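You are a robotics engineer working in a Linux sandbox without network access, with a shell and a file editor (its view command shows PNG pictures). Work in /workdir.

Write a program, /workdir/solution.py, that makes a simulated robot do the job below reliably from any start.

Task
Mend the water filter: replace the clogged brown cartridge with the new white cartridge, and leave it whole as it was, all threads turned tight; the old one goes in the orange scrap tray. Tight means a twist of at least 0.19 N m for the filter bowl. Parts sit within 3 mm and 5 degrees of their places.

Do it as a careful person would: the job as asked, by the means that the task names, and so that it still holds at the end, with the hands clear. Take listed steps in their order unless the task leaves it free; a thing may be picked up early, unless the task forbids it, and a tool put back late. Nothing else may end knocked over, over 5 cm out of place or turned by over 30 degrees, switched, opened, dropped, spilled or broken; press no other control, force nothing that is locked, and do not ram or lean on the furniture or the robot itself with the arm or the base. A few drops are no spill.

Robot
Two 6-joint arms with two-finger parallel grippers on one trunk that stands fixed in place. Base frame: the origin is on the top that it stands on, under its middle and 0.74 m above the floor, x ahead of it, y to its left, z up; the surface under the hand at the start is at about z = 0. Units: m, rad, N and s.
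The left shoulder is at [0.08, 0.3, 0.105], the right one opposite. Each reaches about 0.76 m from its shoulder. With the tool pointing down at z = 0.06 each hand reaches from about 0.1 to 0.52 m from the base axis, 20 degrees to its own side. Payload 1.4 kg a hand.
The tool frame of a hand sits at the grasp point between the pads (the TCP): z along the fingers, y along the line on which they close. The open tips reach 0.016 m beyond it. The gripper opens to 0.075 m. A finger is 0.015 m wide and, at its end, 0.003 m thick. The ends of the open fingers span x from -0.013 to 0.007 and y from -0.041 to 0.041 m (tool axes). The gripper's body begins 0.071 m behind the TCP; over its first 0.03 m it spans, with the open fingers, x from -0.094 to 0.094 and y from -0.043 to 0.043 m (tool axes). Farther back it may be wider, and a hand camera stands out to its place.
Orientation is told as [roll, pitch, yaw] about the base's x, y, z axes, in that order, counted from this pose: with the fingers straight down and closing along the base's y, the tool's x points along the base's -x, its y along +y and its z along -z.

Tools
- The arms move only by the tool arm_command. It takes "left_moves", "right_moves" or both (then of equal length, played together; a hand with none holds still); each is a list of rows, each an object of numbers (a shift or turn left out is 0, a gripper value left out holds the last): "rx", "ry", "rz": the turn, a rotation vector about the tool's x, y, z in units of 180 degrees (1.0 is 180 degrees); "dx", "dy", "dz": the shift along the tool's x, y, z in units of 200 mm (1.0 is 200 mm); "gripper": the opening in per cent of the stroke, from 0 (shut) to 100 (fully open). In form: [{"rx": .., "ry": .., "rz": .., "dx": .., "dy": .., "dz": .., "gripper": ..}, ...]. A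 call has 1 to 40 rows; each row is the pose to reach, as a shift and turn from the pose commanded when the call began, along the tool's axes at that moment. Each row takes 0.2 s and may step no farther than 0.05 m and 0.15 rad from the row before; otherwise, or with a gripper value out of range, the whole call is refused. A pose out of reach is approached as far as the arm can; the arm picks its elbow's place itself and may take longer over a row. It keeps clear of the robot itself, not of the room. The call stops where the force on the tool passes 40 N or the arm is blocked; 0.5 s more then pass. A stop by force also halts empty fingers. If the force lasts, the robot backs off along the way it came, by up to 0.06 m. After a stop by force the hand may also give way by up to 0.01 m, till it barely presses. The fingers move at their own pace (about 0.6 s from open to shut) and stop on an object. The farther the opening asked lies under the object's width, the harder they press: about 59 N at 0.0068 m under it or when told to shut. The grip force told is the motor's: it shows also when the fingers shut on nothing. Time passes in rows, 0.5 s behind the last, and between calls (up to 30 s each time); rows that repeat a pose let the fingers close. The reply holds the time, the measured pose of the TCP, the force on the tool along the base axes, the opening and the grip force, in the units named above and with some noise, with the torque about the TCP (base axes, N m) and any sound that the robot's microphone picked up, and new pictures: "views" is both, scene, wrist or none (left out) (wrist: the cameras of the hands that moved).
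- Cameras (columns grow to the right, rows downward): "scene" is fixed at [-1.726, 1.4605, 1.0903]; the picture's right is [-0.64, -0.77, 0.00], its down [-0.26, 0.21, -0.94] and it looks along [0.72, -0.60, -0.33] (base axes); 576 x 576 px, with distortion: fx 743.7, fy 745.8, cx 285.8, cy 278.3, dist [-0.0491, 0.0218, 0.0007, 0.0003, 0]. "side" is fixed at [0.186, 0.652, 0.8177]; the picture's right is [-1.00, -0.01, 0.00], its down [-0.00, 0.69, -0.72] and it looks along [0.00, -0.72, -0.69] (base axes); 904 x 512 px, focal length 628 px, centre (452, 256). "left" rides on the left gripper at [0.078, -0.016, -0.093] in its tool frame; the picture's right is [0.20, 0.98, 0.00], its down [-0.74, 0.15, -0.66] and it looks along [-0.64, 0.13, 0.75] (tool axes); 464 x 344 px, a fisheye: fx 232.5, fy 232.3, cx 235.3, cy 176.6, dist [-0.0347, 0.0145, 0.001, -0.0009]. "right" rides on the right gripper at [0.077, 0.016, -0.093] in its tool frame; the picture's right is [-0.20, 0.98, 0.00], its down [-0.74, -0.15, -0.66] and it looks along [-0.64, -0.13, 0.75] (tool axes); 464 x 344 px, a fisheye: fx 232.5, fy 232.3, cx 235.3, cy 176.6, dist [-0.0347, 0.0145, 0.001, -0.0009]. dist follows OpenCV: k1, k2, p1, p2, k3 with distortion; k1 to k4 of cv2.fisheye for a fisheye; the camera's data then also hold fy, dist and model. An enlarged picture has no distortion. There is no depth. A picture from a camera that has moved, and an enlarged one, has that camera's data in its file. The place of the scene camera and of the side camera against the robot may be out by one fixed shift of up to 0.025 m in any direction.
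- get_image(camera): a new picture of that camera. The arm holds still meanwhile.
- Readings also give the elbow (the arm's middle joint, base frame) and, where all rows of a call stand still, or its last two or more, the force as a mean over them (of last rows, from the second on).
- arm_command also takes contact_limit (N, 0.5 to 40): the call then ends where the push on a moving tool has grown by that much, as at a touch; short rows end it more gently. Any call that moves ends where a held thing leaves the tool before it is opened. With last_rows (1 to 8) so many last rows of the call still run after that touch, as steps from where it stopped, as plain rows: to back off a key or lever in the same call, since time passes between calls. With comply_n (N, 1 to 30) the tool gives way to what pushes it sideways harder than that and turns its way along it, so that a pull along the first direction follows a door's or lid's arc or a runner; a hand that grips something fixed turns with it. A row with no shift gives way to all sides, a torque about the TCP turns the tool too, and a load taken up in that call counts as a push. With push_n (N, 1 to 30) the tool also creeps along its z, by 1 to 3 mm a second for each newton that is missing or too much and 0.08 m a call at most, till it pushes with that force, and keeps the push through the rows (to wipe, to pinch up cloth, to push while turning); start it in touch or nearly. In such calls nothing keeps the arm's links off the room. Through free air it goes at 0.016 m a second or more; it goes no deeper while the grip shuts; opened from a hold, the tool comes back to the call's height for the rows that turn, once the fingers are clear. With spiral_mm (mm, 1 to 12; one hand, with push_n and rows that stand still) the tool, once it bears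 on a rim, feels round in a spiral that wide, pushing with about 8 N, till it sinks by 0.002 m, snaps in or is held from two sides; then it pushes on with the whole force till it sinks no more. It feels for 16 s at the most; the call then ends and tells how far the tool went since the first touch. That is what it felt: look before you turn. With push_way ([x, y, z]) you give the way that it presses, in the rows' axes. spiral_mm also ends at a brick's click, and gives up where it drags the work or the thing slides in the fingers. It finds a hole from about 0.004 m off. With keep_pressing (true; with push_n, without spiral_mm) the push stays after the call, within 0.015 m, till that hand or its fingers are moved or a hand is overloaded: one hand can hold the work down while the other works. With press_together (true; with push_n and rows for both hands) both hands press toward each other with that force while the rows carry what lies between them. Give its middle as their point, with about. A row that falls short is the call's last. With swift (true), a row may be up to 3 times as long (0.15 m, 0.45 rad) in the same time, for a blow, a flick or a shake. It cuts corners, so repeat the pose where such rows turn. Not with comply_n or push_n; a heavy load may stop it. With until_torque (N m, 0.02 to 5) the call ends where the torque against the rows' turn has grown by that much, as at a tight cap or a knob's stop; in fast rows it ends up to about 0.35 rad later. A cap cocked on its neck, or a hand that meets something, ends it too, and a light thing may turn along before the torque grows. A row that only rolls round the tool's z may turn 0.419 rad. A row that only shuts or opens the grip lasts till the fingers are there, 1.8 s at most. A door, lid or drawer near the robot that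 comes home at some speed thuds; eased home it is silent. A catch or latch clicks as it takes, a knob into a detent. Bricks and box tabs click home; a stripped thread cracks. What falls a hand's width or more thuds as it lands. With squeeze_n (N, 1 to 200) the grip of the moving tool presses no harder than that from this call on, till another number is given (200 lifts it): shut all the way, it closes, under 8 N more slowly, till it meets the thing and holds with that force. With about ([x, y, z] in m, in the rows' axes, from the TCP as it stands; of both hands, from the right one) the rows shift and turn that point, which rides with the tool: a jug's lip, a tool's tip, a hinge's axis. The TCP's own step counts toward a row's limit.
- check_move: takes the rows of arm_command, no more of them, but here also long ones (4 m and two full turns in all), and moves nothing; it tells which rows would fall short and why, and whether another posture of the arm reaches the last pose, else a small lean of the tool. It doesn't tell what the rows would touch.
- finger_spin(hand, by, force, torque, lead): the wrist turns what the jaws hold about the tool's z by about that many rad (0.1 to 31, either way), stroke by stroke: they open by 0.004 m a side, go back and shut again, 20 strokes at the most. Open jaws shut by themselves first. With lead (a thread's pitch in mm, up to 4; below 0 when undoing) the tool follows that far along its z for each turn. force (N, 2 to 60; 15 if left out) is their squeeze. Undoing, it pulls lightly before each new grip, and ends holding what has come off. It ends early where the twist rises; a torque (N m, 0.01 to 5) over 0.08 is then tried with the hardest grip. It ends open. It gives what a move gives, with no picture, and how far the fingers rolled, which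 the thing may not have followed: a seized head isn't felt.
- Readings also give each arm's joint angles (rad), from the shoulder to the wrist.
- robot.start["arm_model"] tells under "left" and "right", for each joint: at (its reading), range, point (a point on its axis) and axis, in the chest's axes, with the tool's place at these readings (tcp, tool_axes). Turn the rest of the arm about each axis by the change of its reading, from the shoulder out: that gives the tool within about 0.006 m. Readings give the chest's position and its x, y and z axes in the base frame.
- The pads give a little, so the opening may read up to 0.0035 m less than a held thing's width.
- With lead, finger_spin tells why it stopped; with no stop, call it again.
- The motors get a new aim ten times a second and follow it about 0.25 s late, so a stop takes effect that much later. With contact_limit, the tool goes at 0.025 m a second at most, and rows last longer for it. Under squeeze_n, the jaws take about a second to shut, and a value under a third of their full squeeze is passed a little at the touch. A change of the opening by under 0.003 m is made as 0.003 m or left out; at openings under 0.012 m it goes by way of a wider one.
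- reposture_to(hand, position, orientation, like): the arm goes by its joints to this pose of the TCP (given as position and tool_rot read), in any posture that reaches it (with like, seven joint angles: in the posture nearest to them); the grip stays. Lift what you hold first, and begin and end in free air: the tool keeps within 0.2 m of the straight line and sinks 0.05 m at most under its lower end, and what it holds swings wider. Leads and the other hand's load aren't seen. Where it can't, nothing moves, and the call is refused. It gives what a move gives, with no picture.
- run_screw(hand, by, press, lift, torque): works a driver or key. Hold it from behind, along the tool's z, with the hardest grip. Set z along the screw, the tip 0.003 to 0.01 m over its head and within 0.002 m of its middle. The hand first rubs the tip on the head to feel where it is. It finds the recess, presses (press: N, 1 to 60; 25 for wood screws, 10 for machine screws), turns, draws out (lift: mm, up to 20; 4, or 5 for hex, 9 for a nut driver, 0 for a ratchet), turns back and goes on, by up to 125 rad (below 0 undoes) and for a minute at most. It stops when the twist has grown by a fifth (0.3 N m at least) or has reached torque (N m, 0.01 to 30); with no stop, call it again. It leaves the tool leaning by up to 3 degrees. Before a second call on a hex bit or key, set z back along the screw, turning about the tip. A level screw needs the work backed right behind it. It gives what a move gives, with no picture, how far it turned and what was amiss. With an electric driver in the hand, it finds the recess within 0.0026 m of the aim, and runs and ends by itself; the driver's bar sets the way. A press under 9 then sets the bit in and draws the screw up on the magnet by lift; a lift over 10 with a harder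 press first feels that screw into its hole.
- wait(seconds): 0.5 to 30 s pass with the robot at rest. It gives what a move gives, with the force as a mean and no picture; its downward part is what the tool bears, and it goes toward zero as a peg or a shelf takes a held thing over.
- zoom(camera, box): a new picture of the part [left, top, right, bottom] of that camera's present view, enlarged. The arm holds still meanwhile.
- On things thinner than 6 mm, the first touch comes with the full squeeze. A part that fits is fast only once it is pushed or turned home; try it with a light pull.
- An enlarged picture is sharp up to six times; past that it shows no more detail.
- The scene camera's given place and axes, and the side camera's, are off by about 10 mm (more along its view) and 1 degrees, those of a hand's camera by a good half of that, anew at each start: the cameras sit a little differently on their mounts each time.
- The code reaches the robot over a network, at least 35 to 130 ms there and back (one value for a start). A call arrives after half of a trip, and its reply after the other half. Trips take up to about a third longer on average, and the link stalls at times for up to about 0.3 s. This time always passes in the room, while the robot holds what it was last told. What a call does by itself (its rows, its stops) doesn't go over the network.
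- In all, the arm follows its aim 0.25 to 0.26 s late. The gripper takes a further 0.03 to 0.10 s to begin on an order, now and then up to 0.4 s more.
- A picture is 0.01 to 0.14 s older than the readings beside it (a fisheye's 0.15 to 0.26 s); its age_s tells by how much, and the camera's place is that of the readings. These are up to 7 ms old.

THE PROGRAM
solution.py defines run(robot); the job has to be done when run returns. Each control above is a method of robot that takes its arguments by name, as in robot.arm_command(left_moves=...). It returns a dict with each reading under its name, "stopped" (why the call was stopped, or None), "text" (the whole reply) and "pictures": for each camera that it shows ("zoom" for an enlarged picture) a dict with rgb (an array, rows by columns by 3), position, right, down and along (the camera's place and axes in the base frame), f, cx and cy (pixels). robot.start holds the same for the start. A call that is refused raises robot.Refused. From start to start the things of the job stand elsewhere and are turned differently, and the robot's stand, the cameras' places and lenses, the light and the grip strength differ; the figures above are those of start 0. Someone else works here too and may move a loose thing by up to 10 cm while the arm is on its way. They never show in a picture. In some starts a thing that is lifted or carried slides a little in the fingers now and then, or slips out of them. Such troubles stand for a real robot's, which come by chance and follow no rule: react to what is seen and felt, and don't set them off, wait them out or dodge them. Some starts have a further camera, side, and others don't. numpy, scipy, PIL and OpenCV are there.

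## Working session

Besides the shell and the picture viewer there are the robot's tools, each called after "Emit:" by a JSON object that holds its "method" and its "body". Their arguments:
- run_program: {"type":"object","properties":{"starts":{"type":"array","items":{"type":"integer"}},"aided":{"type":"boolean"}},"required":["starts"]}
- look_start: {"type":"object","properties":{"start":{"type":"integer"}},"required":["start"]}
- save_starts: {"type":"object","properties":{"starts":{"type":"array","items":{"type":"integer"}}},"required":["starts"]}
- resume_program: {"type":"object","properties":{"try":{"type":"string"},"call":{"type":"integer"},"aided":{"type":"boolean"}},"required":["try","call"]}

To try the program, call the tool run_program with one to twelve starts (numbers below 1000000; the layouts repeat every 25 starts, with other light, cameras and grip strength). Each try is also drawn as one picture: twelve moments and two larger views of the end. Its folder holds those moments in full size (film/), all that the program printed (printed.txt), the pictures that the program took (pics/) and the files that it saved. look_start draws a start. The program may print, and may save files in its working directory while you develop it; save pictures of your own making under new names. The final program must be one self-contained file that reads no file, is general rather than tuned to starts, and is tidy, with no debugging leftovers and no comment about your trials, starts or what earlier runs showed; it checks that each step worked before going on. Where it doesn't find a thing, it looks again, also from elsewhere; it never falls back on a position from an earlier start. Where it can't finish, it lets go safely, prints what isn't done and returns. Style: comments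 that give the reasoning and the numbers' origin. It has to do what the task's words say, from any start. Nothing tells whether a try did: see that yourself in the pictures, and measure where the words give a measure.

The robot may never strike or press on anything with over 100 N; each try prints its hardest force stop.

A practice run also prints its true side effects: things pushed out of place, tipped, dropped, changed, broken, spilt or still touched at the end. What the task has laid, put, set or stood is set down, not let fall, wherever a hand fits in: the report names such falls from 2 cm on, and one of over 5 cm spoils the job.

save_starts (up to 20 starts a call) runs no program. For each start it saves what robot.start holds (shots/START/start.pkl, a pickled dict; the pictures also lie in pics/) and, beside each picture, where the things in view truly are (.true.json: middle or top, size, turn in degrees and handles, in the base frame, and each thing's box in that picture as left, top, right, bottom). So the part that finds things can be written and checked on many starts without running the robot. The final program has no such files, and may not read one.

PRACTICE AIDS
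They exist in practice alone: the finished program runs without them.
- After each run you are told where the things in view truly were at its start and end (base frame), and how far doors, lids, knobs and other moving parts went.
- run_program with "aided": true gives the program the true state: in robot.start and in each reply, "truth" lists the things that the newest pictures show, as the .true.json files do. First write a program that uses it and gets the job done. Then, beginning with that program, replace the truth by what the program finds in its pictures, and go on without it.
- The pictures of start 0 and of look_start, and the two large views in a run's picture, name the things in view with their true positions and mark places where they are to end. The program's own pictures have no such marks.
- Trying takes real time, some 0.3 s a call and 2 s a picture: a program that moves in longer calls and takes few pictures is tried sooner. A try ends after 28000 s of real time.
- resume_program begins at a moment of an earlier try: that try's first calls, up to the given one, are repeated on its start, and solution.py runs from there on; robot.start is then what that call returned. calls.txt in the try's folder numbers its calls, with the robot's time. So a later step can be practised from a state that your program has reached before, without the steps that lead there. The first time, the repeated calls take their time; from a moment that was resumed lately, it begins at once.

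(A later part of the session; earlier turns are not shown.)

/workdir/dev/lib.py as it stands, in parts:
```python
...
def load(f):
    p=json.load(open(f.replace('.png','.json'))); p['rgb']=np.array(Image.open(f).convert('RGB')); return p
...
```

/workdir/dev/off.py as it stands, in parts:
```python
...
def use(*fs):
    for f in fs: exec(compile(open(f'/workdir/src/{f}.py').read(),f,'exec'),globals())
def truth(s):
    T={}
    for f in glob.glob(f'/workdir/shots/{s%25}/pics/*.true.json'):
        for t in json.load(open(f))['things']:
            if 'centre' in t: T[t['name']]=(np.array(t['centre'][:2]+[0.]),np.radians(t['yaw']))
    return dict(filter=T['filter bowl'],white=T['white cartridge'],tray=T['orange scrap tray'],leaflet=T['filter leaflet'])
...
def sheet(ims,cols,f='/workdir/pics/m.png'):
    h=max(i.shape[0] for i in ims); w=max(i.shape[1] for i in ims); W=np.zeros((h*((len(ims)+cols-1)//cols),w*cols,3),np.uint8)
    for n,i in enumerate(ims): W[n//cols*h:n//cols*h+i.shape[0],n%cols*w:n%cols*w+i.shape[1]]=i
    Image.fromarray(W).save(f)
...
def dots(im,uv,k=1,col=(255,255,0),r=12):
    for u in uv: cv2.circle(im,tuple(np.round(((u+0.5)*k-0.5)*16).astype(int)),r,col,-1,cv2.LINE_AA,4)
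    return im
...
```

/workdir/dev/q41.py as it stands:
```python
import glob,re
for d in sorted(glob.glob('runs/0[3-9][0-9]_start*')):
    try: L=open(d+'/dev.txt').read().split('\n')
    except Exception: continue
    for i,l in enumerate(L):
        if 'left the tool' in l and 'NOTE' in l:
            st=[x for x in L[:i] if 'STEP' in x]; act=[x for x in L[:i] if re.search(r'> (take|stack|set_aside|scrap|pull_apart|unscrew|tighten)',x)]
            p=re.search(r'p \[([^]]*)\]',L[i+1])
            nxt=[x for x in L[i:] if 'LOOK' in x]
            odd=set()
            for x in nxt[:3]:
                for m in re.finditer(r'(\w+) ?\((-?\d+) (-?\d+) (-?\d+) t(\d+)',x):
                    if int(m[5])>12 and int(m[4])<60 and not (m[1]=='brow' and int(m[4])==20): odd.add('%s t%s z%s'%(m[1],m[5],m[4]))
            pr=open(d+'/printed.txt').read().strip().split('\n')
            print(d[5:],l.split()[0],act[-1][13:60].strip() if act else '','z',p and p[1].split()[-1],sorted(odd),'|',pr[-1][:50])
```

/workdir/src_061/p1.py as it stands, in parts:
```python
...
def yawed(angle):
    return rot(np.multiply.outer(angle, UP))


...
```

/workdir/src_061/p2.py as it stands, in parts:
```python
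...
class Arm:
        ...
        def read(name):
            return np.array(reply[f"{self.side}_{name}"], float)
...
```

View /workdir/pics/m.png

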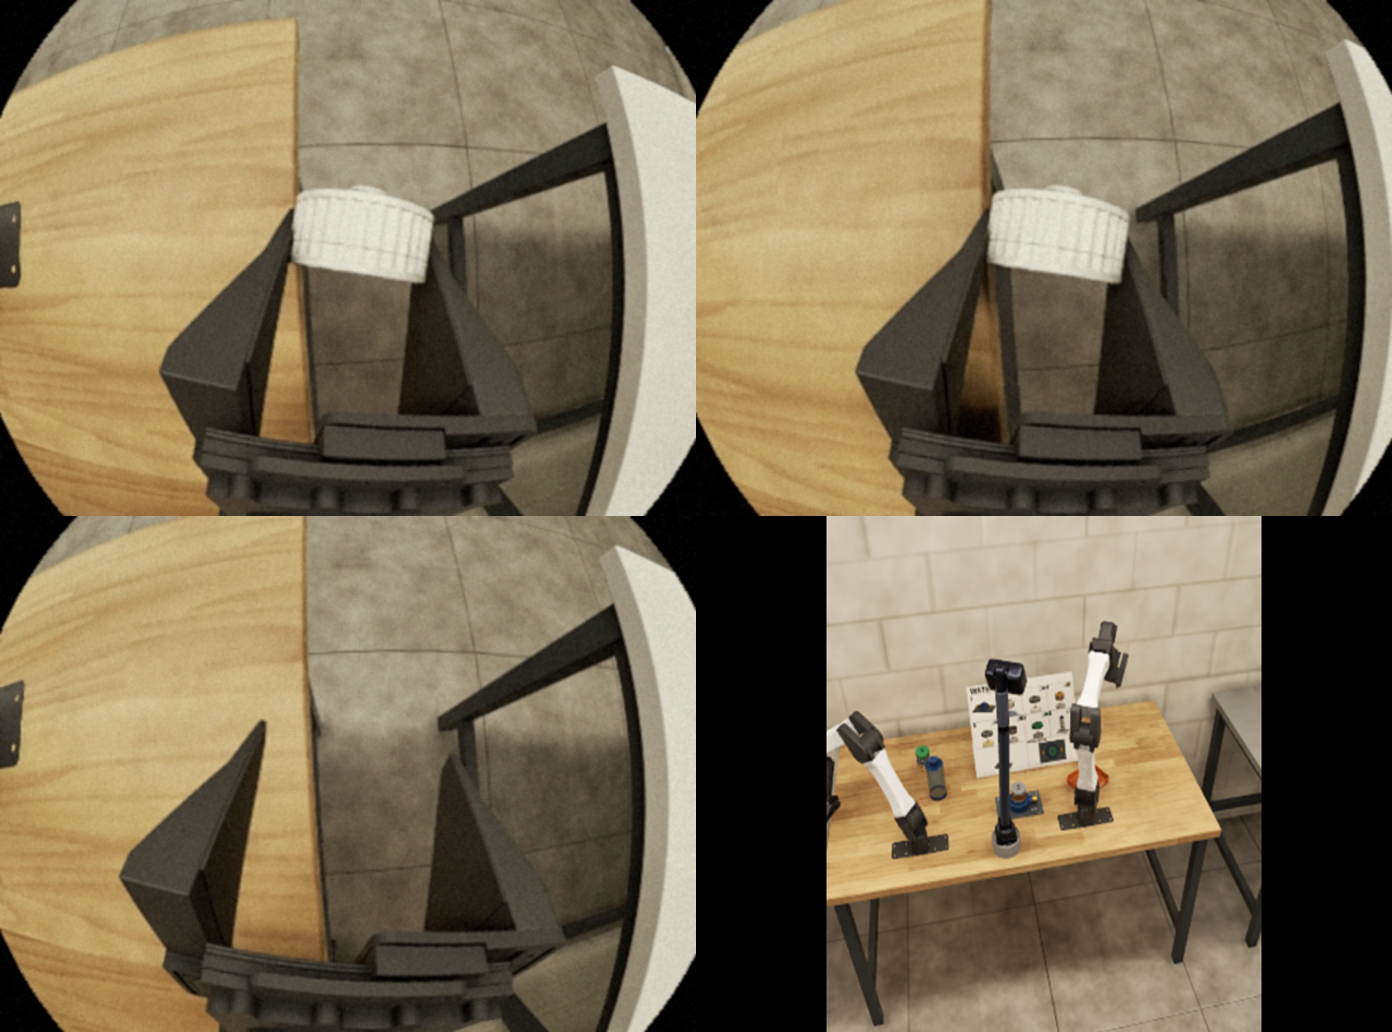

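```bash
cd /workdir; python3 dev/q41.py; cat dev/off.py; ls shots | tr '\n' ' '; ls shots/500 shots/500/pics 2>/dev/null
```

```text
030_start37 395 > take white cartridge whi+low left h0.033/t36 z 94.2 [] | Done: the filter is whole and tight, and the brown
031_start74 695 > stack right filter 1.6655 z 329.3 [] | Not done, since the bowl is nowhere to be seen: th
035_start136 328 > set_aside left z 67.8 [] | Done: the filter is whole and tight, and the brown
036_start171 354 > set_aside left z 56.9 [] | The filter is whole and tight. The brown cartridge
041_start184 402 > take filter bro+low left h0.033/t10 -0.0672 z 103.7 [] | The filter is whole and tight. The brown cartridge
041_start184 543 > take white cartridge whi+low left h0.033/t10 z 75.5 [] | The filter is whole and tight. The brown cartridge
041_start194 508 > stack left filter -0.0943 z 114.9 [] | The filter is whole and tight. The brown cartridge
050_start238 794 > stack right filter 0.9091 z 187.1 ['carb t88 z26', 'mesh t161 z10', 'resi t161 z27', 'top t88 z27'] | Not done, since the job takes too many steps: the 
051_start238 538  z 140.7 ['mesh t161 z10', 'whit t161 z26'] | Not done, since the white cartridge isn't in sight
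052_start250 535 > stack right filter 0.6093 z 136.2 [] | The filter is whole and tight. The brown cartridge
054_start264 637 > stack left filter -1.3356 z 192.2 [] | Not done, since neither hand gets at the bowl: the
055_start278 416 > take filter bro+low left h0.033/t10 -0.1183 z 111.1 [] | The filter is whole and tight. The brown cartridge
059_start281 199 > set_aside left z 144.2 [] | The filter is whole and tight. The brown cartridge
059_start282 330 > set_aside left z 214.2 ['carb t87 z27', 'top t87 z28'] | Not done, since neither hand gets at the carbon ca
059_start289 603 > pull_apart left z 348.7 ['brow t180 z16'] | The filter is whole and tight. The brown cartridge
059_start292 470 > pull_apart left z 347.7 ['mesh t177 z49', 'mesh t180 z52'] | Not done, since the job takes too many steps: the 
062_start342 406 > take filter bro+low left h0.033/t10 -1.3048 z 119.0 [] | The filter is whole and tight. The brown cartridge
062_start351 481 > take white cartridge whi+low left h0.033/t10 z 89.6 [] | Not done, since the white cartridge is nowhere to 
063_start354 300 > take filter bow right h0.047/t60 1.3295 z 278.4 ['whit t90 z-714'] | 
063_start360 257 > take white cartridge whi left h0.012/t36 -2.4 z 194.0 [] | ValueError: Part(name='white cartridge', radius=0.
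063_start366 350 > take white cartridge whi left h0.012/t36 -0.7 z 192.1 [] | ValueError: Part(name='white cartridge', radius=0.
064_start385 276 > take filter bro+low left h0.033/t36 -0.5197 z 175.5 [] | 
import sys,json,glob,pickle,time
def use(*fs):
    for f in fs: exec(compile(open(f'/workdir/src/{f}.py').read(),f,'exec'),globals())
def truth(s):
    T={}
    for f in glob.glob(f'/workdir/shots/{s%25}/pics/*.true.json'):
        for t in json.load(open(f))['things']:
            if 'centre' in t: T[t['name']]=(np.array(t['centre'][:2]+[0.]),np.radians(t['yaw']))
    return dict(filter=T['filter bowl'],white=T['white cartridge'],tray=T['orange scrap tray'],leaflet=T['filter leaflet'])
class Fake:
    def __init__(s,n): s.start=pickle.load(open(f'/workdir/shots/{n}/start.pkl','rb'))
from PIL import Image
def up(rgb,k): return np.ascontiguousarray(cv2.resize(rgb,None,fx=k,fy=k,interpolation=cv2.INTER_CUBIC if k>1 else cv2.INTER_AREA))
def sheet(ims,cols,f='/workdir/pics/m.png'):
    h=max(i.shape[0] for i in ims); w=max(i.shape[1] for i in ims); W=np.zeros((h*((len(ims)+cols-1)//cols),w*cols,3),np.uint8)
    for n,i in enumerate(ims): W[n//cols*h:n//cols*h+i.shape[0],n%cols*w:n%cols*w+i.shape[1]]=i
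    Image.fromarray(W).save(f)
import numpy as np
np.set_printoptions(precision=4,suppress=True,linewidth=200)
class Mock(Fake):
    """perfect kinematics, blank pictures"""
    class Refused(Exception): pass
    def __init__(s,n):
        super().__init__(n); s.t=0; s.calls=0; s.fr=1; s.Q={}; s.R={}
        s.P={k:(np.array(s.start[k+'_position'],float),Rotation.from_euler('xyz',s.start[k+'_tool_rot']).as_matrix()@DOWN) for k in('left','right')}; s.G={k:.075 for k in s.P}
    def reply(s):
        r=dict(stopped=None,text='',t=s.t,pictures={})
        for k,(p,R) in {**s.P,**s.R}.items(): r.update({k+'_position':p,k+'_tool_rot':Rotation.from_matrix(R@DOWN).as_euler('xyz'),k+'_ft_force':[0,0,0],k+'_torque':[0,0,0],k+'_finger_gap':s.G[k]})
        return r
    def arm_command(s,**kw):
        s.calls+=1; n=0
        for k in s.P:
            rows=kw.get(k+'_moves')
            if not rows: continue
            assert len(rows)<=40; a=last=s.P[k]; n=len(rows)
            for r in rows:
                P=compose(a,(np.array([r.get(x,0) for x in('dx','dy','dz')])*.2,rot(np.array([r.get(x,0) for x in('rx','ry','rz')])*np.pi)))
                assert norm(P[0]-last[0])<=.05 and norm(rotvec(P[1]@last[1].T))<=.15,('step',norm(P[0]-last[0]),norm(rotvec(P[1]@last[1].T))); last=P
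                if 'gripper' in r: s.G[k]=r['gripper']*.00075
                if s.fr:
                    foot=np.array(s.start['arm_model'][k]['point'][0])*[1,1,0]; qa=solve_arm(foot,*P)[0]; f=s.fr*np.array([.2,.24,.2,.75,.68,.75])*DEG
                    s.Q[k]=np.clip(s.Q.get(k,qa),qa-f,qa+f); s.R[k]=tool_at(foot,s.Q[k])
            s.P[k]=last
        s.t+=.2*n+.7
        return s.reply()
    def check_move(s,**kw): return dict(text='every row is in reach')
    def get_image(s,camera): return dict(pictures={camera:s.start['pictures'][camera]},text='')
    def wait(s,seconds): return s.reply()
def mkarms(s):
    m=Mock(s); room=fixtures(); arms=[Arm(m,h,room) for h in ('left','right')]; arms[0].other,arms[1].other=arms[::-1]; return m,room,arms
def dots(im,uv,k=1,col=(255,255,0),r=12):
    for u in uv: cv2.circle(im,tuple(np.round(((u+0.5)*k-0.5)*16).astype(int)),r,col,-1,cv2.LINE_AA,4)
    return im
def overlay(v,shape,pose,im=None,k=1,col=(255,255,0),step=.003):
    im=up(v.rgb,k) if im is None else im
    return dots(im,v.outline(shape,pose,np.zeros(3),step)[0],k,col)
def maskim(v):
    g=np.stack(np.meshgrid(np.linspace(-1.1,1.1,400),np.linspace(-.8,.8,300)),-1).reshape(-1,2); t=norm(g,axis=1)[:,None]
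    X=v.eye+np.c_[g/t*np.sin(t),np.cos(t)]@v.axes.T; sh=v.shows(X); im=v.rgb.copy(); uv=np.rint(v.project(X[~sh])).astype(int)
    ok=(uv>=0).all(1)&(uv<[464,344]).all(1); uv=uv[ok][::3]; im[uv[:,1],uv[:,0]]=(0,255,255); return im
0 1 10 11 12 13 14 15 16 17 18 19 2 20 21 22 225 23 231 24 3 4 5 500 501 502 503 504 505 506 507 508 509 510 511 512 513 514 515 516 517 518 519 520 521 522 523 524 525 526 527 528 529 530 531 532 533 534 535 536 537 538 539 6 7 8 9 shots/500:
pics
start.pkl

shots/500/pics:
000_left.json
000_left.png
000_left.true.json
000_right.json
000_right.png
000_right.true.json
000_scene.json
000_scene.png
000_scene.true.json
000_side.json
000_side.png
000_side.true.json
```

```bash
cd /workdir; cat > dev/q60.py <<'E'
exec(open('/workdir/dev/off.py').read()); use('p1','p2','p3','p4','p5')
ims=[]
for n in (0,1,2,3,7,13):
    st=pickle.load(open(f'/workdir/shots/{n}/start.pkl','rb')); pic=st['pictures']['scene']; T=truth(n)
    c,yaw=T['filter']; R=yawed(yaw); back=R[:,1]*np.sign((T['leaflet'][0]-c)@R[:,1]); side=R[:,0]
    print(n,c,np.degrees(yaw),T['leaflet'][0],back)
    C=np.array([c+a*side+b*back for a,b in((-.7,-.25),(.7,-.25),(.7,.45),(-.7,.45))])
    X=np.linspace(C,np.roll(C,-1,0),30).reshape(-1,3)-pic['position']
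    z=X@pic['along']; u=np.c_[X@pic['right']/z,X@pic['down']/z]; u*=1-0.049*(u**2).sum(1,keepdims=True)
    ims.append(dots(pic['rgb'].copy(),u*pic['f']+[pic['cx'],pic['cy']],1,(255,0,0),24))
sheet(ims,3)
E
python3 dev/q60.py; grep -n "def fixtures" -B2 -A28 src/p2.py
```

```text
0 [ 0.165 -0.17   0.   ] -90.0 [ 0.425 -0.291  0.   ] [1. 0. 0.]
1 [ 0.4   -0.279  0.   ] 135.0 [ 0.243 -0.589  0.   ] [-0.7071 -0.7071  0.    ]
2 [ 0.4   -0.279  0.   ] 135.0 [ 0.307 -0.521  0.   ] [-0.7071 -0.7071  0.    ]
3 [0.165 0.23  0.   ] -87.0 [0.417 0.342 0.   ] [0.9986 0.0523 0.    ]
7 [ 0.165 -0.07   0.   ] -90.0 [ 0.432 -0.135  0.   ] [1. 0. 0.]
13 [0.165 0.03  0.   ] -90.0 [ 0.449 -0.014  0.   ] [1. 0. 0.]
37-
38-
39:def fixtures():
40-    """The table and the robot's own mast, which leans back from a round foot at the origin."""
41-    return {"table": lambda X: X[..., 2],
42-            "mast foot": post(np.zeros(3), 0.04, 0.085),
43-            "mast": rod(np.array([0.01, 0, 0.06]), np.array([-0.145, 0, 0.6]), 0.021)}
44-
45-
46-def unseen(foot):
47-    """What has to be reckoned with before the first look, on either side, around an arm's foot.
48-
49-    From 0.2 out, things may stand that are as tall as the leaflet. And where the robot
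50-    stands across a corner of the table, the wall passes as near behind the foot, at 45 degrees.
51-    """
52-    def distance(X):
53-        x, y = X[..., 0] - foot[0], abs(X[..., 1]) - abs(foot[1])
54-        return np.minimum(np.maximum(X[..., 2] - 0.27, 0.2 - np.hypot(x, y)), 0.2 + (x - y) / np.sqrt(2))
55-    return distance
56-
57-
58-# The hand as balls (x, y, z, radius) in tool axes, sized from pictures of it and from
59-# the robot's description. A finger's y counts from its inner face.
60-FINGER_BALLS = np.array([[1, 2, 10, 7], [-6, 4, -8, 12], [-22, 6, -24, 12], [0, 10, -32, 14],
61-                         [-42, 12, -46, 17], [-2, 15, -55, 18], [-70, 12, -66, 15]]) / 1000
62-PALM_BALLS = np.array([[x, y, -89, 18] for x in (-78, -44, -10) for y in (-32, 0, 32)]
63-                      + [[-44, 0, -125, 36], [30, 0, -100, 12], [55, 0, -100, 12]]) / 1000
64-CAMERA_BALL = np.array([0.087, 0.018, -0.11, 0.02])  # on the right hand; mirrored on the left
65-
66-
67-# -------------------------------------------------------------------- arms
```

View /workdir/pics/m.png

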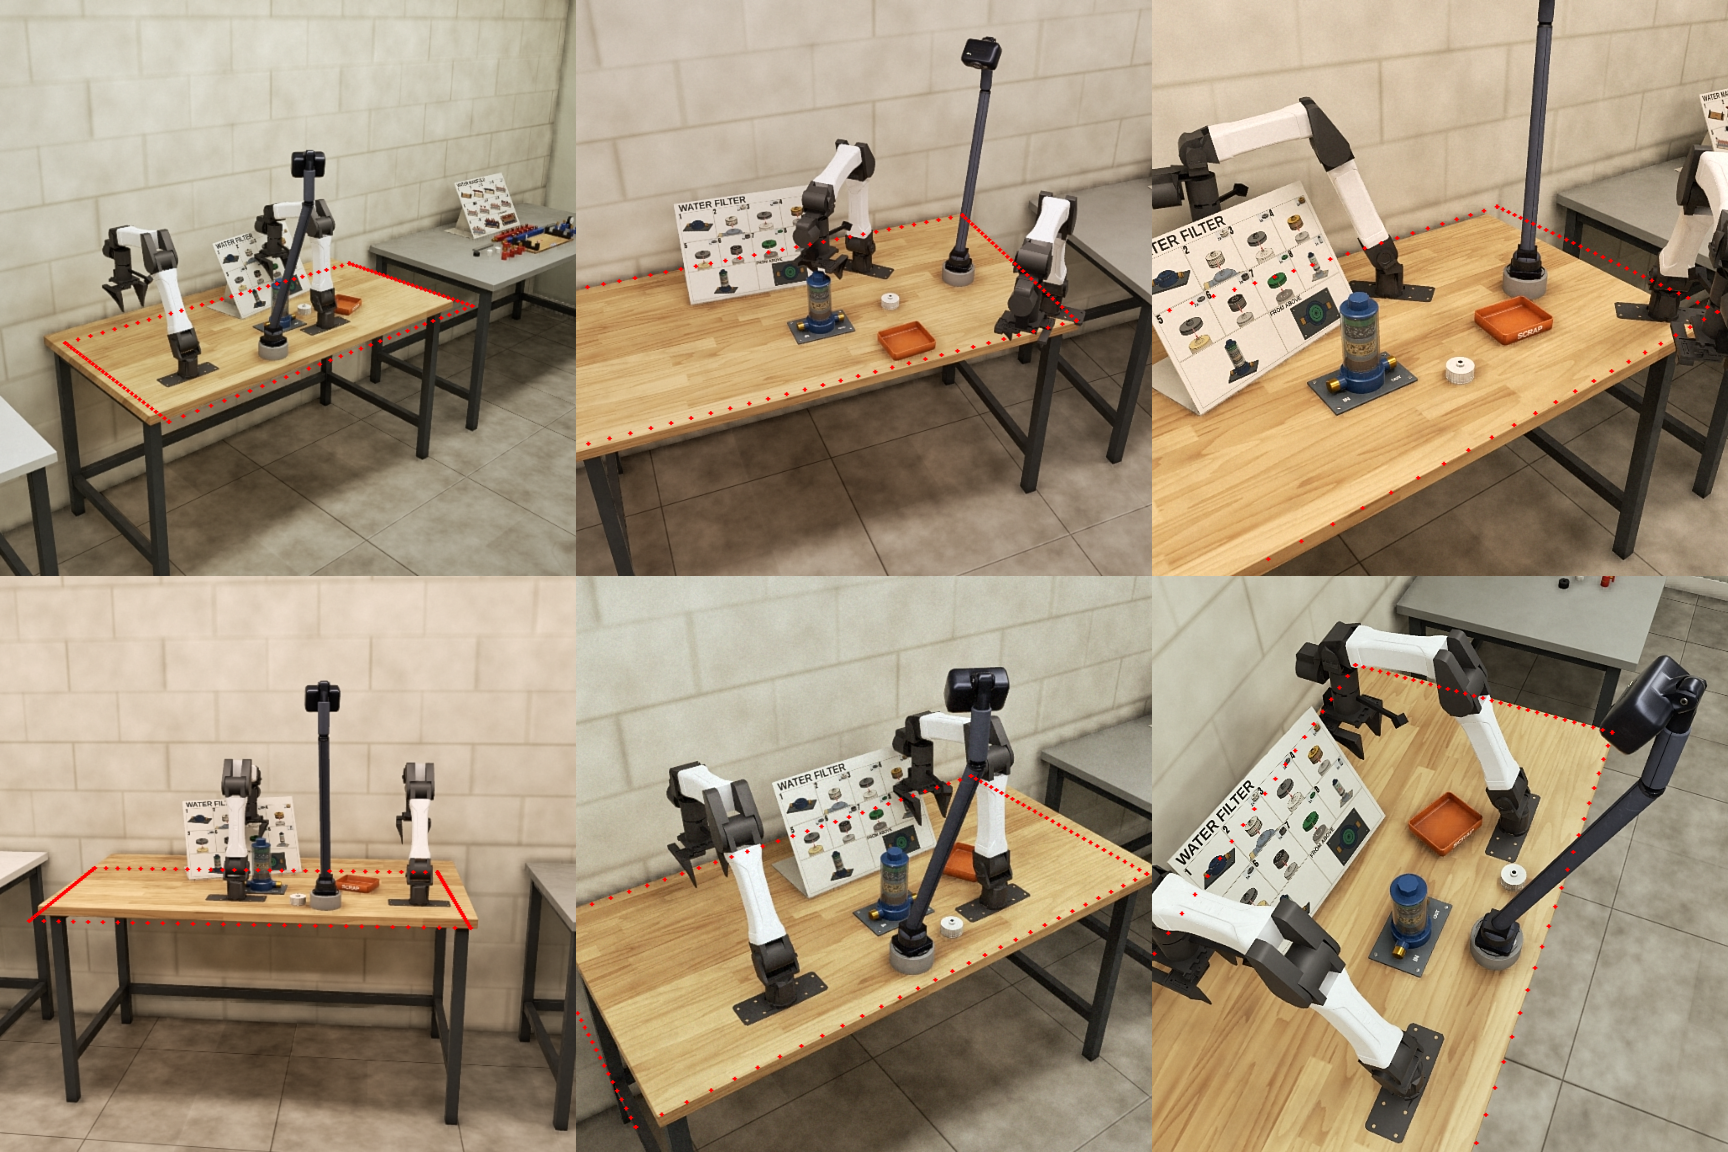

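```bash
cd /workdir; grep -h "TRUTH" runs/06[346]*/dev.txt | python3 -c "
import sys,re,collections
c=collections.Counter()
for l in sys.stdin:
    for m in re.finditer(r'(\w+) ?\((-?\d+) (-?\d+) (-?\d+) t(\d+)',l):
        if int(m[5])>12 and int(m[4])>-100: c[m[1],int(m[5]),int(m[4])]+=1
for k in sorted(c): print(k,c[k])
"; grep -n "wall" src/p?.py dev/*.py dev/*.sh | cut -c1-170; sed -n 1,38p src/p2.py
```

```text
('bowl', 90, 33) 5
('bowl', 90, 34) 17
('brow', 86, 26) 3
('brow', 87, 26) 5
('brow', 88, 26) 4
('brow', 161, 27) 1
('carb', 85, 27) 1
('carb', 86, 27) 2
('carb', 87, 26) 4
('carb', 88, 26) 7
('carb', 89, 26) 2
('carb', 89, 27) 1
('carb', 90, 27) 2
('mesh', 85, 28) 1
('mesh', 86, 27) 4
('mesh', 86, 28) 2
('mesh', 87, 27) 16
('mesh', 88, 27) 6
('mesh', 161, 10) 2
('resi', 85, 27) 1
('resi', 86, 26) 1
('resi', 86, 27) 3
('resi', 87, 26) 10
('resi', 87, 27) 1
('resi', 88, 26) 2
('resi', 161, 27) 1
('top', 85, 28) 2
('top', 86, 28) 1
('top', 87, 27) 3
('top', 88, 27) 7
('top', 88, 28) 1
('top', 89, 27) 3
('top', 90, 27) 2
('whit', 90, 26) 2
('whit', 180, 16) 9
src/p2.py:50:    stands across a corner of the table, the wall passes as near behind the foot, at 45 degrees.
src/p3.py:9:    two flanks of walls (radius, bottom, top) and straight lines (from, to) show as edges. So do
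src/p3.py:13:    def __init__(self, drums=(), rings=(), walls=(), lines=(), tubes=(), sides=()):
src/p3.py:14:        self.drums, self.rings, self.walls = list(drums), list(rings), list(walls)
src/p3.py:21:        drums, walls, tubes = ([(radius, bottom + by, top + by) for radius, bottom, top in items]
src/p3.py:22:                               for items in (self.drums, self.walls, self.tubes))
src/p3.py:23:        return Shape(drums, [(radius, z + by) for radius, z in self.rings], walls,
src/p3.py:34:        for radius, bottom, top in self.walls:
src/p4.py:82:            return shape + Shape(rings=[(0.0335, 0)], walls=[(0.0335, 0, 0.012)])
src/p4.py:161:def wall_behind(base, leaflet):
src/p4.py:162:    """The base is bolted square to the table, 0.45 from its edge on the leaflet's side; there the wall rises.
src/p4.py:193:        return polygon(self.corners, closed=False)  # its top edge is lost against the wall
src/p6.py:127:    The elbows swing out backward for this, so near the wall the hands have to meet further ahead.
src/p7.py:45:            self.room["wall"] = wall_behind(pose, self.leaflet.pose)
dev/b1.py:3:knob=Shape(rings=[(0.0177,BOWL.height)],walls=[(0.0177,BOWL_CAP,BOWL.height)])
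dev/b3.py:18:knob=Shape(rings=[(0.0177,BOWL.height)],walls=[(0.0177,BOWL_CAP,BOWL.height)])
dev/b4.py:5:    s=Shape([(q['cap'],q['capz'],BOWL_CAP-0.002),(0.017,BOWL_CAP,q['top'])],[(q['cap'],q['capz']),(q['lid'],q['lidz']),(q['knob'],q['top'])],[(q['wall'],0.012
dev/b4.py:7:q=dict(cap=.0333,capz=.1225,top=.1455,lid=.0313,lidz=.1275,knob=.0177,wall=.0333,col=.034,colz=.012,inner=.0305)
dev/b6.py:9:    if kn&2: s=s+Shape(walls=[(0.0176,BOWL_CAP,0.1455)])
dev/c5.py:5:    s.filter.parts=[BASE,BROWN,LOWER_MESH]; s.place(s.filter,s.filter.pose); s.room['wall']=wall_behind(s.filter.pose,s.leaflet.pose); return s
dev/edges.py:15:            for kind in ('rings','walls'):
dev/fit.py:3:    def __init__(s,solids=(),rings=(),walls=(),lines=()):
dev/fit.py:4:        s.solids,s.rings,s.walls,s.lines=list(solids),list(rings),list(walls),list(lines)
dev/fit.py:5:    def __add__(s,o): return Shape(s.solids+o.solids,s.rings+o.rings,s.walls+o.walls,s.lines+o.lines)
dev/fit.py:6:    def up(s,h): return Shape([(r,a+h,b+h) for r,a,b in s.solids],[(r,z+h) for r,z in s.rings],[(r,a+h,b+h) for r,a,b in s.walls],[(np.add(a,h*Z),np.add(b,h*
dev/fit.py:14:        for k,(r,z0,z1) in enumerate(s.walls):
dev/ld.py:13:    s.room['wall']=wall_behind(s.filter.pose,s.leaflet.pose); return s
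dev/m1.py:15:        s.room['wall']=wall_behind(s.filter.pose,s.leaflet.pose)
dev/plate4.py:7:    return [Shape(sides=[(a,b,t) for a,b in polygon(rectangle(hx,hy,0)).lines]),Shape(rings=[(r1,zf)]),Shape(rings=[(r1,z1)]),Shape(walls=[(r1,0.006,0.03)
dev/plate4.py:22:    rest=Shape(drums=S['drums'][2:],rings=S['rings'][3:],walls=S['walls'][1:],tubes=S['tubes'])
dev/plate5.py:6:    rest=Shape(drums=S['drums'][2:],rings=S['rings'][3:],walls=S['walls'][1:],tubes=S['tubes']); piv=max(d[2] for d in S['drums'])/2*UP
dev/pr4.py:31:    test('no wall',shp(.025,.026,.026,0,.026),None)
dev/q20.py:5:L=Leaflet(); L.pose=st['leaflet']; wall=wall_behind(st['piles'][0]['pose'],L.pose)
dev/q20.py:13:    print(d,'q',(q/DEG).round(0),'room %.2f'%room,'elbow',el,'wall %.3f'%wall(el),'leaf',L.body()(line).min().round(3),'mast',fixtures()['mast'](line).min()
dev/q21.py:5:    F=Pile([BASE],(T['filter'][0],yawed(T['filter'][1]))); L=Leaflet(); L.pose=(T['leaflet'][0],yawed(T['leaflet'][1])); room[F]=F.body(); room[L]=L.body(); 
dev/q22.py:14:    F=Pile([BASE],(T['filter'][0],yawed(T['filter'][1]))); L=Leaflet(); L.pose=(T['leaflet'][0],yawed(T['leaflet'][1])); room[F]=F.body(); room[L]=L.body();
dev/q23.py:12:room['wall']=wall_behind(piles[0].pose,L.pose)
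dev/q24.py:8:    w2=wall_behind((T['filter'][0],yawed(T['filter'][1])),(T['leaflet'][0],None))
dev/q24.py:12:        w=wall_behind(P,st['leaflet']); X=np.array([-0.09,-0.4,0.3])
dev/q24.py:14:    if n%25 in(1,2) or 'all' in sys.argv: print(os.path.basename(d),n%25,' | '.join(out), 'true wall at X %.3f'%w2(X))
dev/q25.py:1:# audit of the real survey tour against the true wall / leaflet
dev/q25.py:6:    F=(T['filter'][0],yawed(T['filter'][1])); L=Leaflet(); L.pose=(T['leaflet'][0],yawed(T['leaflet'][1])); w0=wall_behind(F,L.pose); lb=L.body()
dev/q25.py:7:    wall=lambda X:w0(X)+0.02; leaf=lambda X:lb(X)+0.015
dev/q25.py:12:            g=wall(c)-r; h=leaf(c)-r
dev/q26.py:4:    F=(T['filter'][0],yawed(T['filter'][1])); w0=wall_behind(F,(T['leaflet'][0],None))
dev/s1.py:12:    s.room['wall']=wall_behind(s.filter.pose,s.leaflet.pose)


# --------------------------------------------------------------- obstacles
# An obstacle is a function that gives each point's distance from it.

def post(centre, radius, top):
    def distance(X):
        out, over = norm(X[..., :2] - centre[:2], axis=-1) - radius, X[..., 2] - top
        return np.hypot(np.maximum(out, 0), np.maximum(over, 0)) + np.minimum(np.maximum(out, over), 0)
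    return distance


def convex(pose, faces):
    """A body bounded by faces (normal, offset) in its own axes."""
    normals = np.array([n for n, _ in faces], float)
    offsets = np.array([d for _, d in faces])
    return lambda X: ((X - pose[0]) @ pose[1] @ normals.T - offsets).max(-1)


def block(pose, half_x, half_y, top):
    def distance(X):
        local = (X - pose[0]) @ pose[1]
        beyond = np.concatenate([abs(local[..., :2]), local[..., 2:]], -1) - [half_x, half_y, top]
        return norm(np.maximum(beyond, 0), axis=-1) + np.minimum(beyond.max(-1), 0)
    return distance


def rod(a, b, radius):
    def distance(X):
        along = ((X - a) * (b - a)).sum(-1) / ((b - a)**2).sum(-1)
        return norm(X - a - np.clip(along, 0, 1)[..., None] * (b - a), axis=-1) - radius
    return distance


def balls(centres, radii):
    return lambda X: (cdist(X.reshape(-1, 3), centres) - radii).min(-1).reshape(X.shape[:-1])
```

```bash
cd /workdir; sed -n 66,332p src/p2.py
```

```text
# -------------------------------------------------------------------- arms

FULL_OPENING = 0.075
OUT_OF_REACH = "out of reach"  # the robot's words for a row that fell short
DRAG = np.array([0.13, 0.16, 0.13, 0.5, 0.45, 0.5]) * DEG  # two thirds of the lag that friction gives each joint
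LEVER = np.array([0.3, 0.3, 0.3, 0.24, 0.17, 0.12])  # about how far the hand moves per radian of each joint


def camera_pose(picture):
    axes = np.transpose([picture[name] for name in ("right", "down", "along")])
    return np.array(picture["position"], float), Rotation.from_matrix(axes).as_matrix()


class Arm:
    """One arm: its readings, its shape, and moves that check their own outcome."""

    def __init__(self, robot, side, room):
        self.robot, self.side, self.room = robot, side, room
        self.mirror = np.array([1, 1 if side == "right" else -1, 1])
        self.foot = np.array(robot.start["arm_model"][side]["point"][0]) * [1, 1, 0]
        self.base = block((self.foot, LEVEL), 0.032, 0.105, 0.056)  # as check_move has it
        self.other = None
        self.held = None  # the pile in the fingers, with its pose in tool axes
        self.hold = self.stance = None  # how it was taken, and how it seemed to lean as it stood
        self.way_out = None  # where to draw back to while the hand is at work on something
        self.rest = self.look_pose(-30, 0, 0.3)  # with the elbow over the foot, out of the other hand's way
        self.failed = []  # joint angles at which something went wrong
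        self.table_tint = None
        self.note(robot.start)
        # The camera's pose in tool axes, as the robot gives it and as measured.
        self.given_camera = self.camera = compose(inverse(self.pose), camera_pose(robot.start["pictures"][side]))
        self.aim = self.pose  # the commanded pose; the soft joints rest a few mm off it

    def note(self, reply):
        def read(name):
            return np.array(reply[f"{self.side}_{name}"], float)
        self.pose = read("position"), Rotation.from_euler("xyz", read("tool_rot")).as_matrix() @ DOWN
        self.force, self.torque, self.gap = read("ft_force"), read("torque"), float(read("finger_gap"))

    def misses(self, pile):
        """Whether the fingers have shut too far to be holding a pile."""
        return self.gap < 2 * pile.reach - 0.012

    def shed(self, part):
        """Notes that this part, the lowest of the load, is gone."""
        self.held = Pile(self.held.parts[1:], raised(self.held.pose, part.height))
        self.hold = Hold(self.hold.height - part.height, self.hold.tilt)

    def underside(self):
        """The pose, in tool axes, of the side on which the load is set down: the one that faces from the palm."""
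        return self.held.pose if self.held.pose[1][2, 2] < 0 else compose(self.held.pose, UPSIDE_DOWN)

    def slide(self):
        """How far the load has slid down since it was taken."""
        p, R = self.underside()
        return (PINCH - p) @ R[:, 2] - self.hold.height

    def azimuth(self, point):
        return bearing(point - self.foot)

    def body(self, p, R, opening=None):
        """Balls that cover the arm at these poses: 13 for the links, then palm, fingers and load.

        With an opening, the hand is taken to be empty and that far open.
        """
        _, room, (shoulder, elbow, knuckle, wrist, back) = solve_arm(self.foot, p, R)
        links = [shoulder + (elbow - shoulder) * t for t in np.linspace(0, 1, 6)]
        links += [elbow + (knuckle - elbow) * t for t in np.linspace(0.2, 1, 5)] + [wrist, wrist - 0.06 * back]
        radii = [0.05] + [0.035] * 4 + [0.045] + [0.03] * 4 + [0.04, 0.036, 0.036]
        finger = FINGER_BALLS + [0, (opening or self.gap) / 2, 0, 0]
        hand = np.vstack([PALM_BALLS, CAMERA_BALL * [*self.mirror, 1], finger, finger * [1, -1, 1, 1]]
                         + ([self.held.balls()] if self.held and not opening else []))
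        centres = p[..., None, :] + hand[:, :3] @ np.swapaxes(R, -1, -2)
        return np.concatenate([np.stack(links, -2), centres], -2), np.r_[radii, hand[:, 3]], room

    def clearance(self, p, R, target=None, opening=None):
        """Least distance from anything at each pose; the end of a joint's range counts as near.

        With a target, the poses are those of some later work on it: the hand may meet
        it, the fingers may come near the table, and the other arm will be at rest.
        """
        centres, radii, room = self.body(p, R, opening)
        hand, fingers = 13, 14 + len(PALM_BALLS)
        other = self.other.body(*self.other.rest, FULL_OPENING) if target else self.other.body(*self.other.pose)
        other[1][5] = 0.09  # the robot's own guard keeps this far from an elbow
        obstacles = {**self.room, "arm": balls(*other[:2]), "its base": self.other.base}
        least = 0.15 * (room - 0.03)
        for key, distance in obstacles.items():
            part = slice(1, hand if key is target else fingers if target and key == "table" else None)
            least = np.minimum(least, (distance(centres[..., part, :]) - radii[part]).min(-1))
        for own in (self.base, rod(centres[..., :1, :], centres[..., 5:6, :], 0.036)):
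            least = np.minimum(least, (own(centres[..., hand:, :]) - radii[hand:]).min(-1))
        return least

    def look_pose(self, inward, roll, reach=0.26):
        """A pose high over everything: the leaflet is 0.265 m tall, and z = 0.33 needs this much tilt."""
        azimuth, roll = np.array([inward, roll]) * self.mirror[1] * DEG
        return self.foot + reach * heading(azimuth) + 0.33 * UP, leaning(azimuth, 52 * DEG) @ yawed(roll)

    def rows(self, poses, gripper=None):
        rows, last = [], np.zeros(3)
        for pose in poses:
            shift, turn = compose(inverse(self.aim), pose)
            turn = rotvec(turn)
            # Past half a turn the vector has to go on growing, or the wrist would go back the other way.
            long_way = turn * (1 - 2 * np.pi / (norm(turn) + 1e-9))
            last = min(turn, long_way, key=lambda v: norm(v - last) + 1e-6 * norm(v))
            row = dict(zip(("dx", "dy", "dz", "rx", "ry", "rz"), np.r_[shift / 0.2, last / np.pi].tolist()))
            rows.append(row if gripper is None else dict(row, gripper=gripper))
        return rows

    def play(self, poses, gripper=None, **options):
        return play({self: poses}, gripper, **options)

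    def reaches(self, poses):
        """Asks the robot, whose guard knows its shape better. The first rows may lead out of a tight spot."""
        picks = np.unique(np.linspace(min(2, len(poses) - 1), len(poses) - 1, 40).astype(int))
        reply = self.robot.check_move(**{self.side + "_moves": self.rows([poses[k] for k in picks])})
        return "every row is in reach" in reply["text"]

    def line(self, pose, step=0.02, start=None):
        start = start or self.aim
        size = max(norm(pose[0] - start[0]), 0.2 * norm(rotvec(pose[1] @ start[1].T)))
        return between(start, pose, max(1, int(np.ceil(size / step))))

    def joints(self, pose):
        return solve_arm(self.foot, *pose)[0]

    def nudge(self, pose, step=0.01):
        """A short move in free air that allows for friction, so that the reading ends on pose.

        Any lag beyond friction's comes from a load or from a stop. Counting the aim anew leaves it in place.
        """
        now, goal = self.joints(self.pose), self.joints(pose)
        lag = np.clip(self.joints(self.aim) - now, -1.5 * DRAG, 1.5 * DRAG)
        self.aim = tool_at(self.foot, now + lag)
        lead = np.clip(lag + 3 * (goal - now), np.minimum(lag, -DRAG), np.maximum(lag, DRAG))
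        aim = tool_at(self.foot, goal + lead)
        return self.play(self.line(aim, step) + [aim])

    def glide(self, pose, step=0.01):
        """Like nudge, where a stop means that something is in the way."""
        stopped = self.nudge(pose, step)
        if stopped:
            raise Trouble(f"the {self.side} hand was stopped: {stopped}")

    def back_out(self):
        """Draws back from the work, as far as the joints allow."""
        way_out, self.way_out = self.way_out, None
        stopped = self.nudge(way_out)
        if stopped and stopped != OUT_OF_REACH:
            raise Trouble(f"the {self.side} hand was stopped as it drew back: {stopped}")

    def grip(self, opening, squeeze=200):
        self.play([self.aim], float(np.clip(opening / FULL_OPENING, 0, 1) * 100), squeeze_n=squeeze)

    def lean(self, R):
        """How far the load leans with the tool at these orientations."""
        return np.arccos(abs(R[..., 2, :] @ self.held.pose[1][:, 2]).clip(0, 1)) if self.held else 0

    def route(self, goal, margin, steepest, seed):
        """Poses from here to goal, along a roadmap of straight moves of the joints that favours open space."""
        rng, count = np.random.default_rng(seed), 500 * (seed + 1)
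        ends = np.array([self.joints(self.aim), self.joints(goal)])
        azimuth = rng.uniform(ends[:, 0].min() - 0.5, ends[:, 0].max() + 0.5, count)
        p = self.foot + rng.uniform(0.14, 0.38, (count, 1)) * heading(azimuth) + rng.uniform(0.1, 0.38, (count, 1)) * UP
        yaw = azimuth + rng.normal(0, 0.8, count)
        if steepest < 30 * DEG:
            R = yawed(yaw - bearing(goal[1][:, 1]) + np.pi / 2) @ goal[1]
        else:
            R = leaning(yaw, rng.uniform(0, 90 * DEG, count)) @ yawed(rng.normal(0, 0.6, count))
        free = (self.clearance(p, R) > 0.025) & (self.lean(R) < steepest)
        spread = solve_arm(self.foot, p, R)[0][free][:60 * (seed + 1)]
        near = np.repeat(ends, 80, 0) + rng.normal(size=(160, 6)) * rng.uniform(0.05, 0.3, (160, 1))

        def clearance(q):
            p, R = tool_at(self.foot, q)
            return np.where(self.lean(R) < steepest, self.clearance(p, R), -1)

        def toll(clear):
            return 1 + (np.maximum(0.05 - clear, 0) / 0.012)**2

        near = near[np.argsort(-clearance(near).reshape(2, 80))[:, :12] + [[0], [80]]].reshape(-1, 6)
        nodes = np.vstack([ends, near, spread])
        least = min(margin, clearance(ends).min() - 0.002)
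        length = norm((nodes[:, None] - nodes) * LEVER, axis=-1) + 1e-6
        cost, checked = length + 0.03, set()  # what a move costs at least, until it has been checked
        while True:
            total, previous = dijkstra(np.where(np.isfinite(cost), cost, 0), indices=1, return_predecessors=True)
            if not np.isfinite(total[0]):
                return None
            chain = [0]
            while chain[-1] != 1:
                chain.append(previous[chain[-1]])
            unchecked = [move for move in zip(chain, chain[1:]) if move not in checked]
            if not unchecked:
                break
            for i, j in unchecked:
                clear = clearance(np.linspace(nodes[i], nodes[j], int(length[i, j] / 0.015) + 2))
                cost[i, j] = cost[j, i] = (0.03 + length[i, j] * toll(clear).mean()) if clear.min() > least else np.inf
                checked |= {(i, j), (j, i)}
        q = np.vstack([np.linspace(nodes[i], nodes[j], int(length[i, j] / 0.004) + 2)[1:]
                       for i, j in zip(chain, chain[1:])])
        poses = [self.aim]
        for pose in zip(*tool_at(self.foot, q)):
            if len(self.line(pose, 0.022, poses[-1])) > 1:
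                poses.append(pose)
        return poses[1:] + self.line(goal, 0.022, poses[-1])

    def travel(self, goal):
        """Takes a way that leaves room for the readings' error and keeps a load level, if there is one."""
        level = max(self.lean(self.aim[1]), self.lean(goal[1])) + 15 * DEG if self.held else np.pi
        steep = level if self.held and CARBON in self.held.parts else np.pi  # it stands loose on its mesh
        for seed, (margin, steepest) in enumerate([(0.024, level), (0.012, level), (0.012, steep), (0.012, steep)]):
            poses = self.route(goal, margin, steepest, seed)
            if poses and self.reaches(poses):
                stopped = self.play(poses + [goal])
                if stopped:
                    raise Trouble(f"the {self.side} arm was stopped on its way: {stopped}")
                return
        self.failed.append(self.joints(goal))
        raise Blocked(f"the {self.side} arm finds no clear way")


def play(moves, gripper=None, **options):
    """Plays lists of poses on one or both arms. Returns why the robot stopped or fell short, or None."""
    count, robot = max(len(poses) for poses in moves.values()), next(iter(moves)).robot
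    for first in range(0, count, 40):
        picks = range(first, min(first + 40, count))
        parts = {arm: [poses[min(k, len(poses) - 1)] for k in picks] for arm, poses in moves.items()}
        reply = robot.arm_command(**{arm.side + "_moves": arm.rows(poses, gripper) for arm, poses in parts.items()},
                                  **options)
        stopped = reply["stopped"] or (OUT_OF_REACH if OUT_OF_REACH in reply["text"] else None)
        for arm, poses in parts.items():
            arm.note(reply)
            arm.other.note(reply)
            arm.aim = arm.pose if stopped else poses[-1]
        if stopped:
            return stopped
    return None


def pull(ways):
    """Each arm pulls its own way. Returns how far they have drawn apart."""
    starts = {arm: arm.pose[0] for arm in ways}
    play({arm: [shifted(arm.aim, way * by) for by in np.linspace(0.002, 0.03, 15)] for arm, way in ways.items()})
    play({arm: [arm.pose] for arm in ways})  # only with the strain off do the readings tell the distance
    return sum((arm.pose[0] - starts[arm]) @ way for arm, way in ways.items())


def rise(arm):
    """Poses from the start up to looking height, before anything is known of the table.

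    The hand tilts late, unless its reach asks for it sooner, and its camera keeps over one
    spot. So it sweeps little space that it didn't fill at the start.
    """
    p, R = arm.aim
    azimuth, camera = arm.azimuth(p), CAMERA_BALL[:3] * [1, 0, 1]
    poses, spot = [arm.aim], p + R @ camera
    for z in np.linspace(p[2], 0.33, 16)[1:]:
        tilts = np.linspace(np.interp(z, [0.17, 0.33], [0, 50]), 60, 40) * DEG
        turned = rot(-np.outer(tilts, heading(azimuth + np.pi / 2))) @ R
        places = (spot - turned @ camera) * [1, 1, 0] + z * UP
        k = np.argmax(solve_arm(arm.foot, places, turned)[1] > 0.06)
        poses += arm.line((places[k], turned[k]), 0.025, poses[-1])
    return poses[1:]
```

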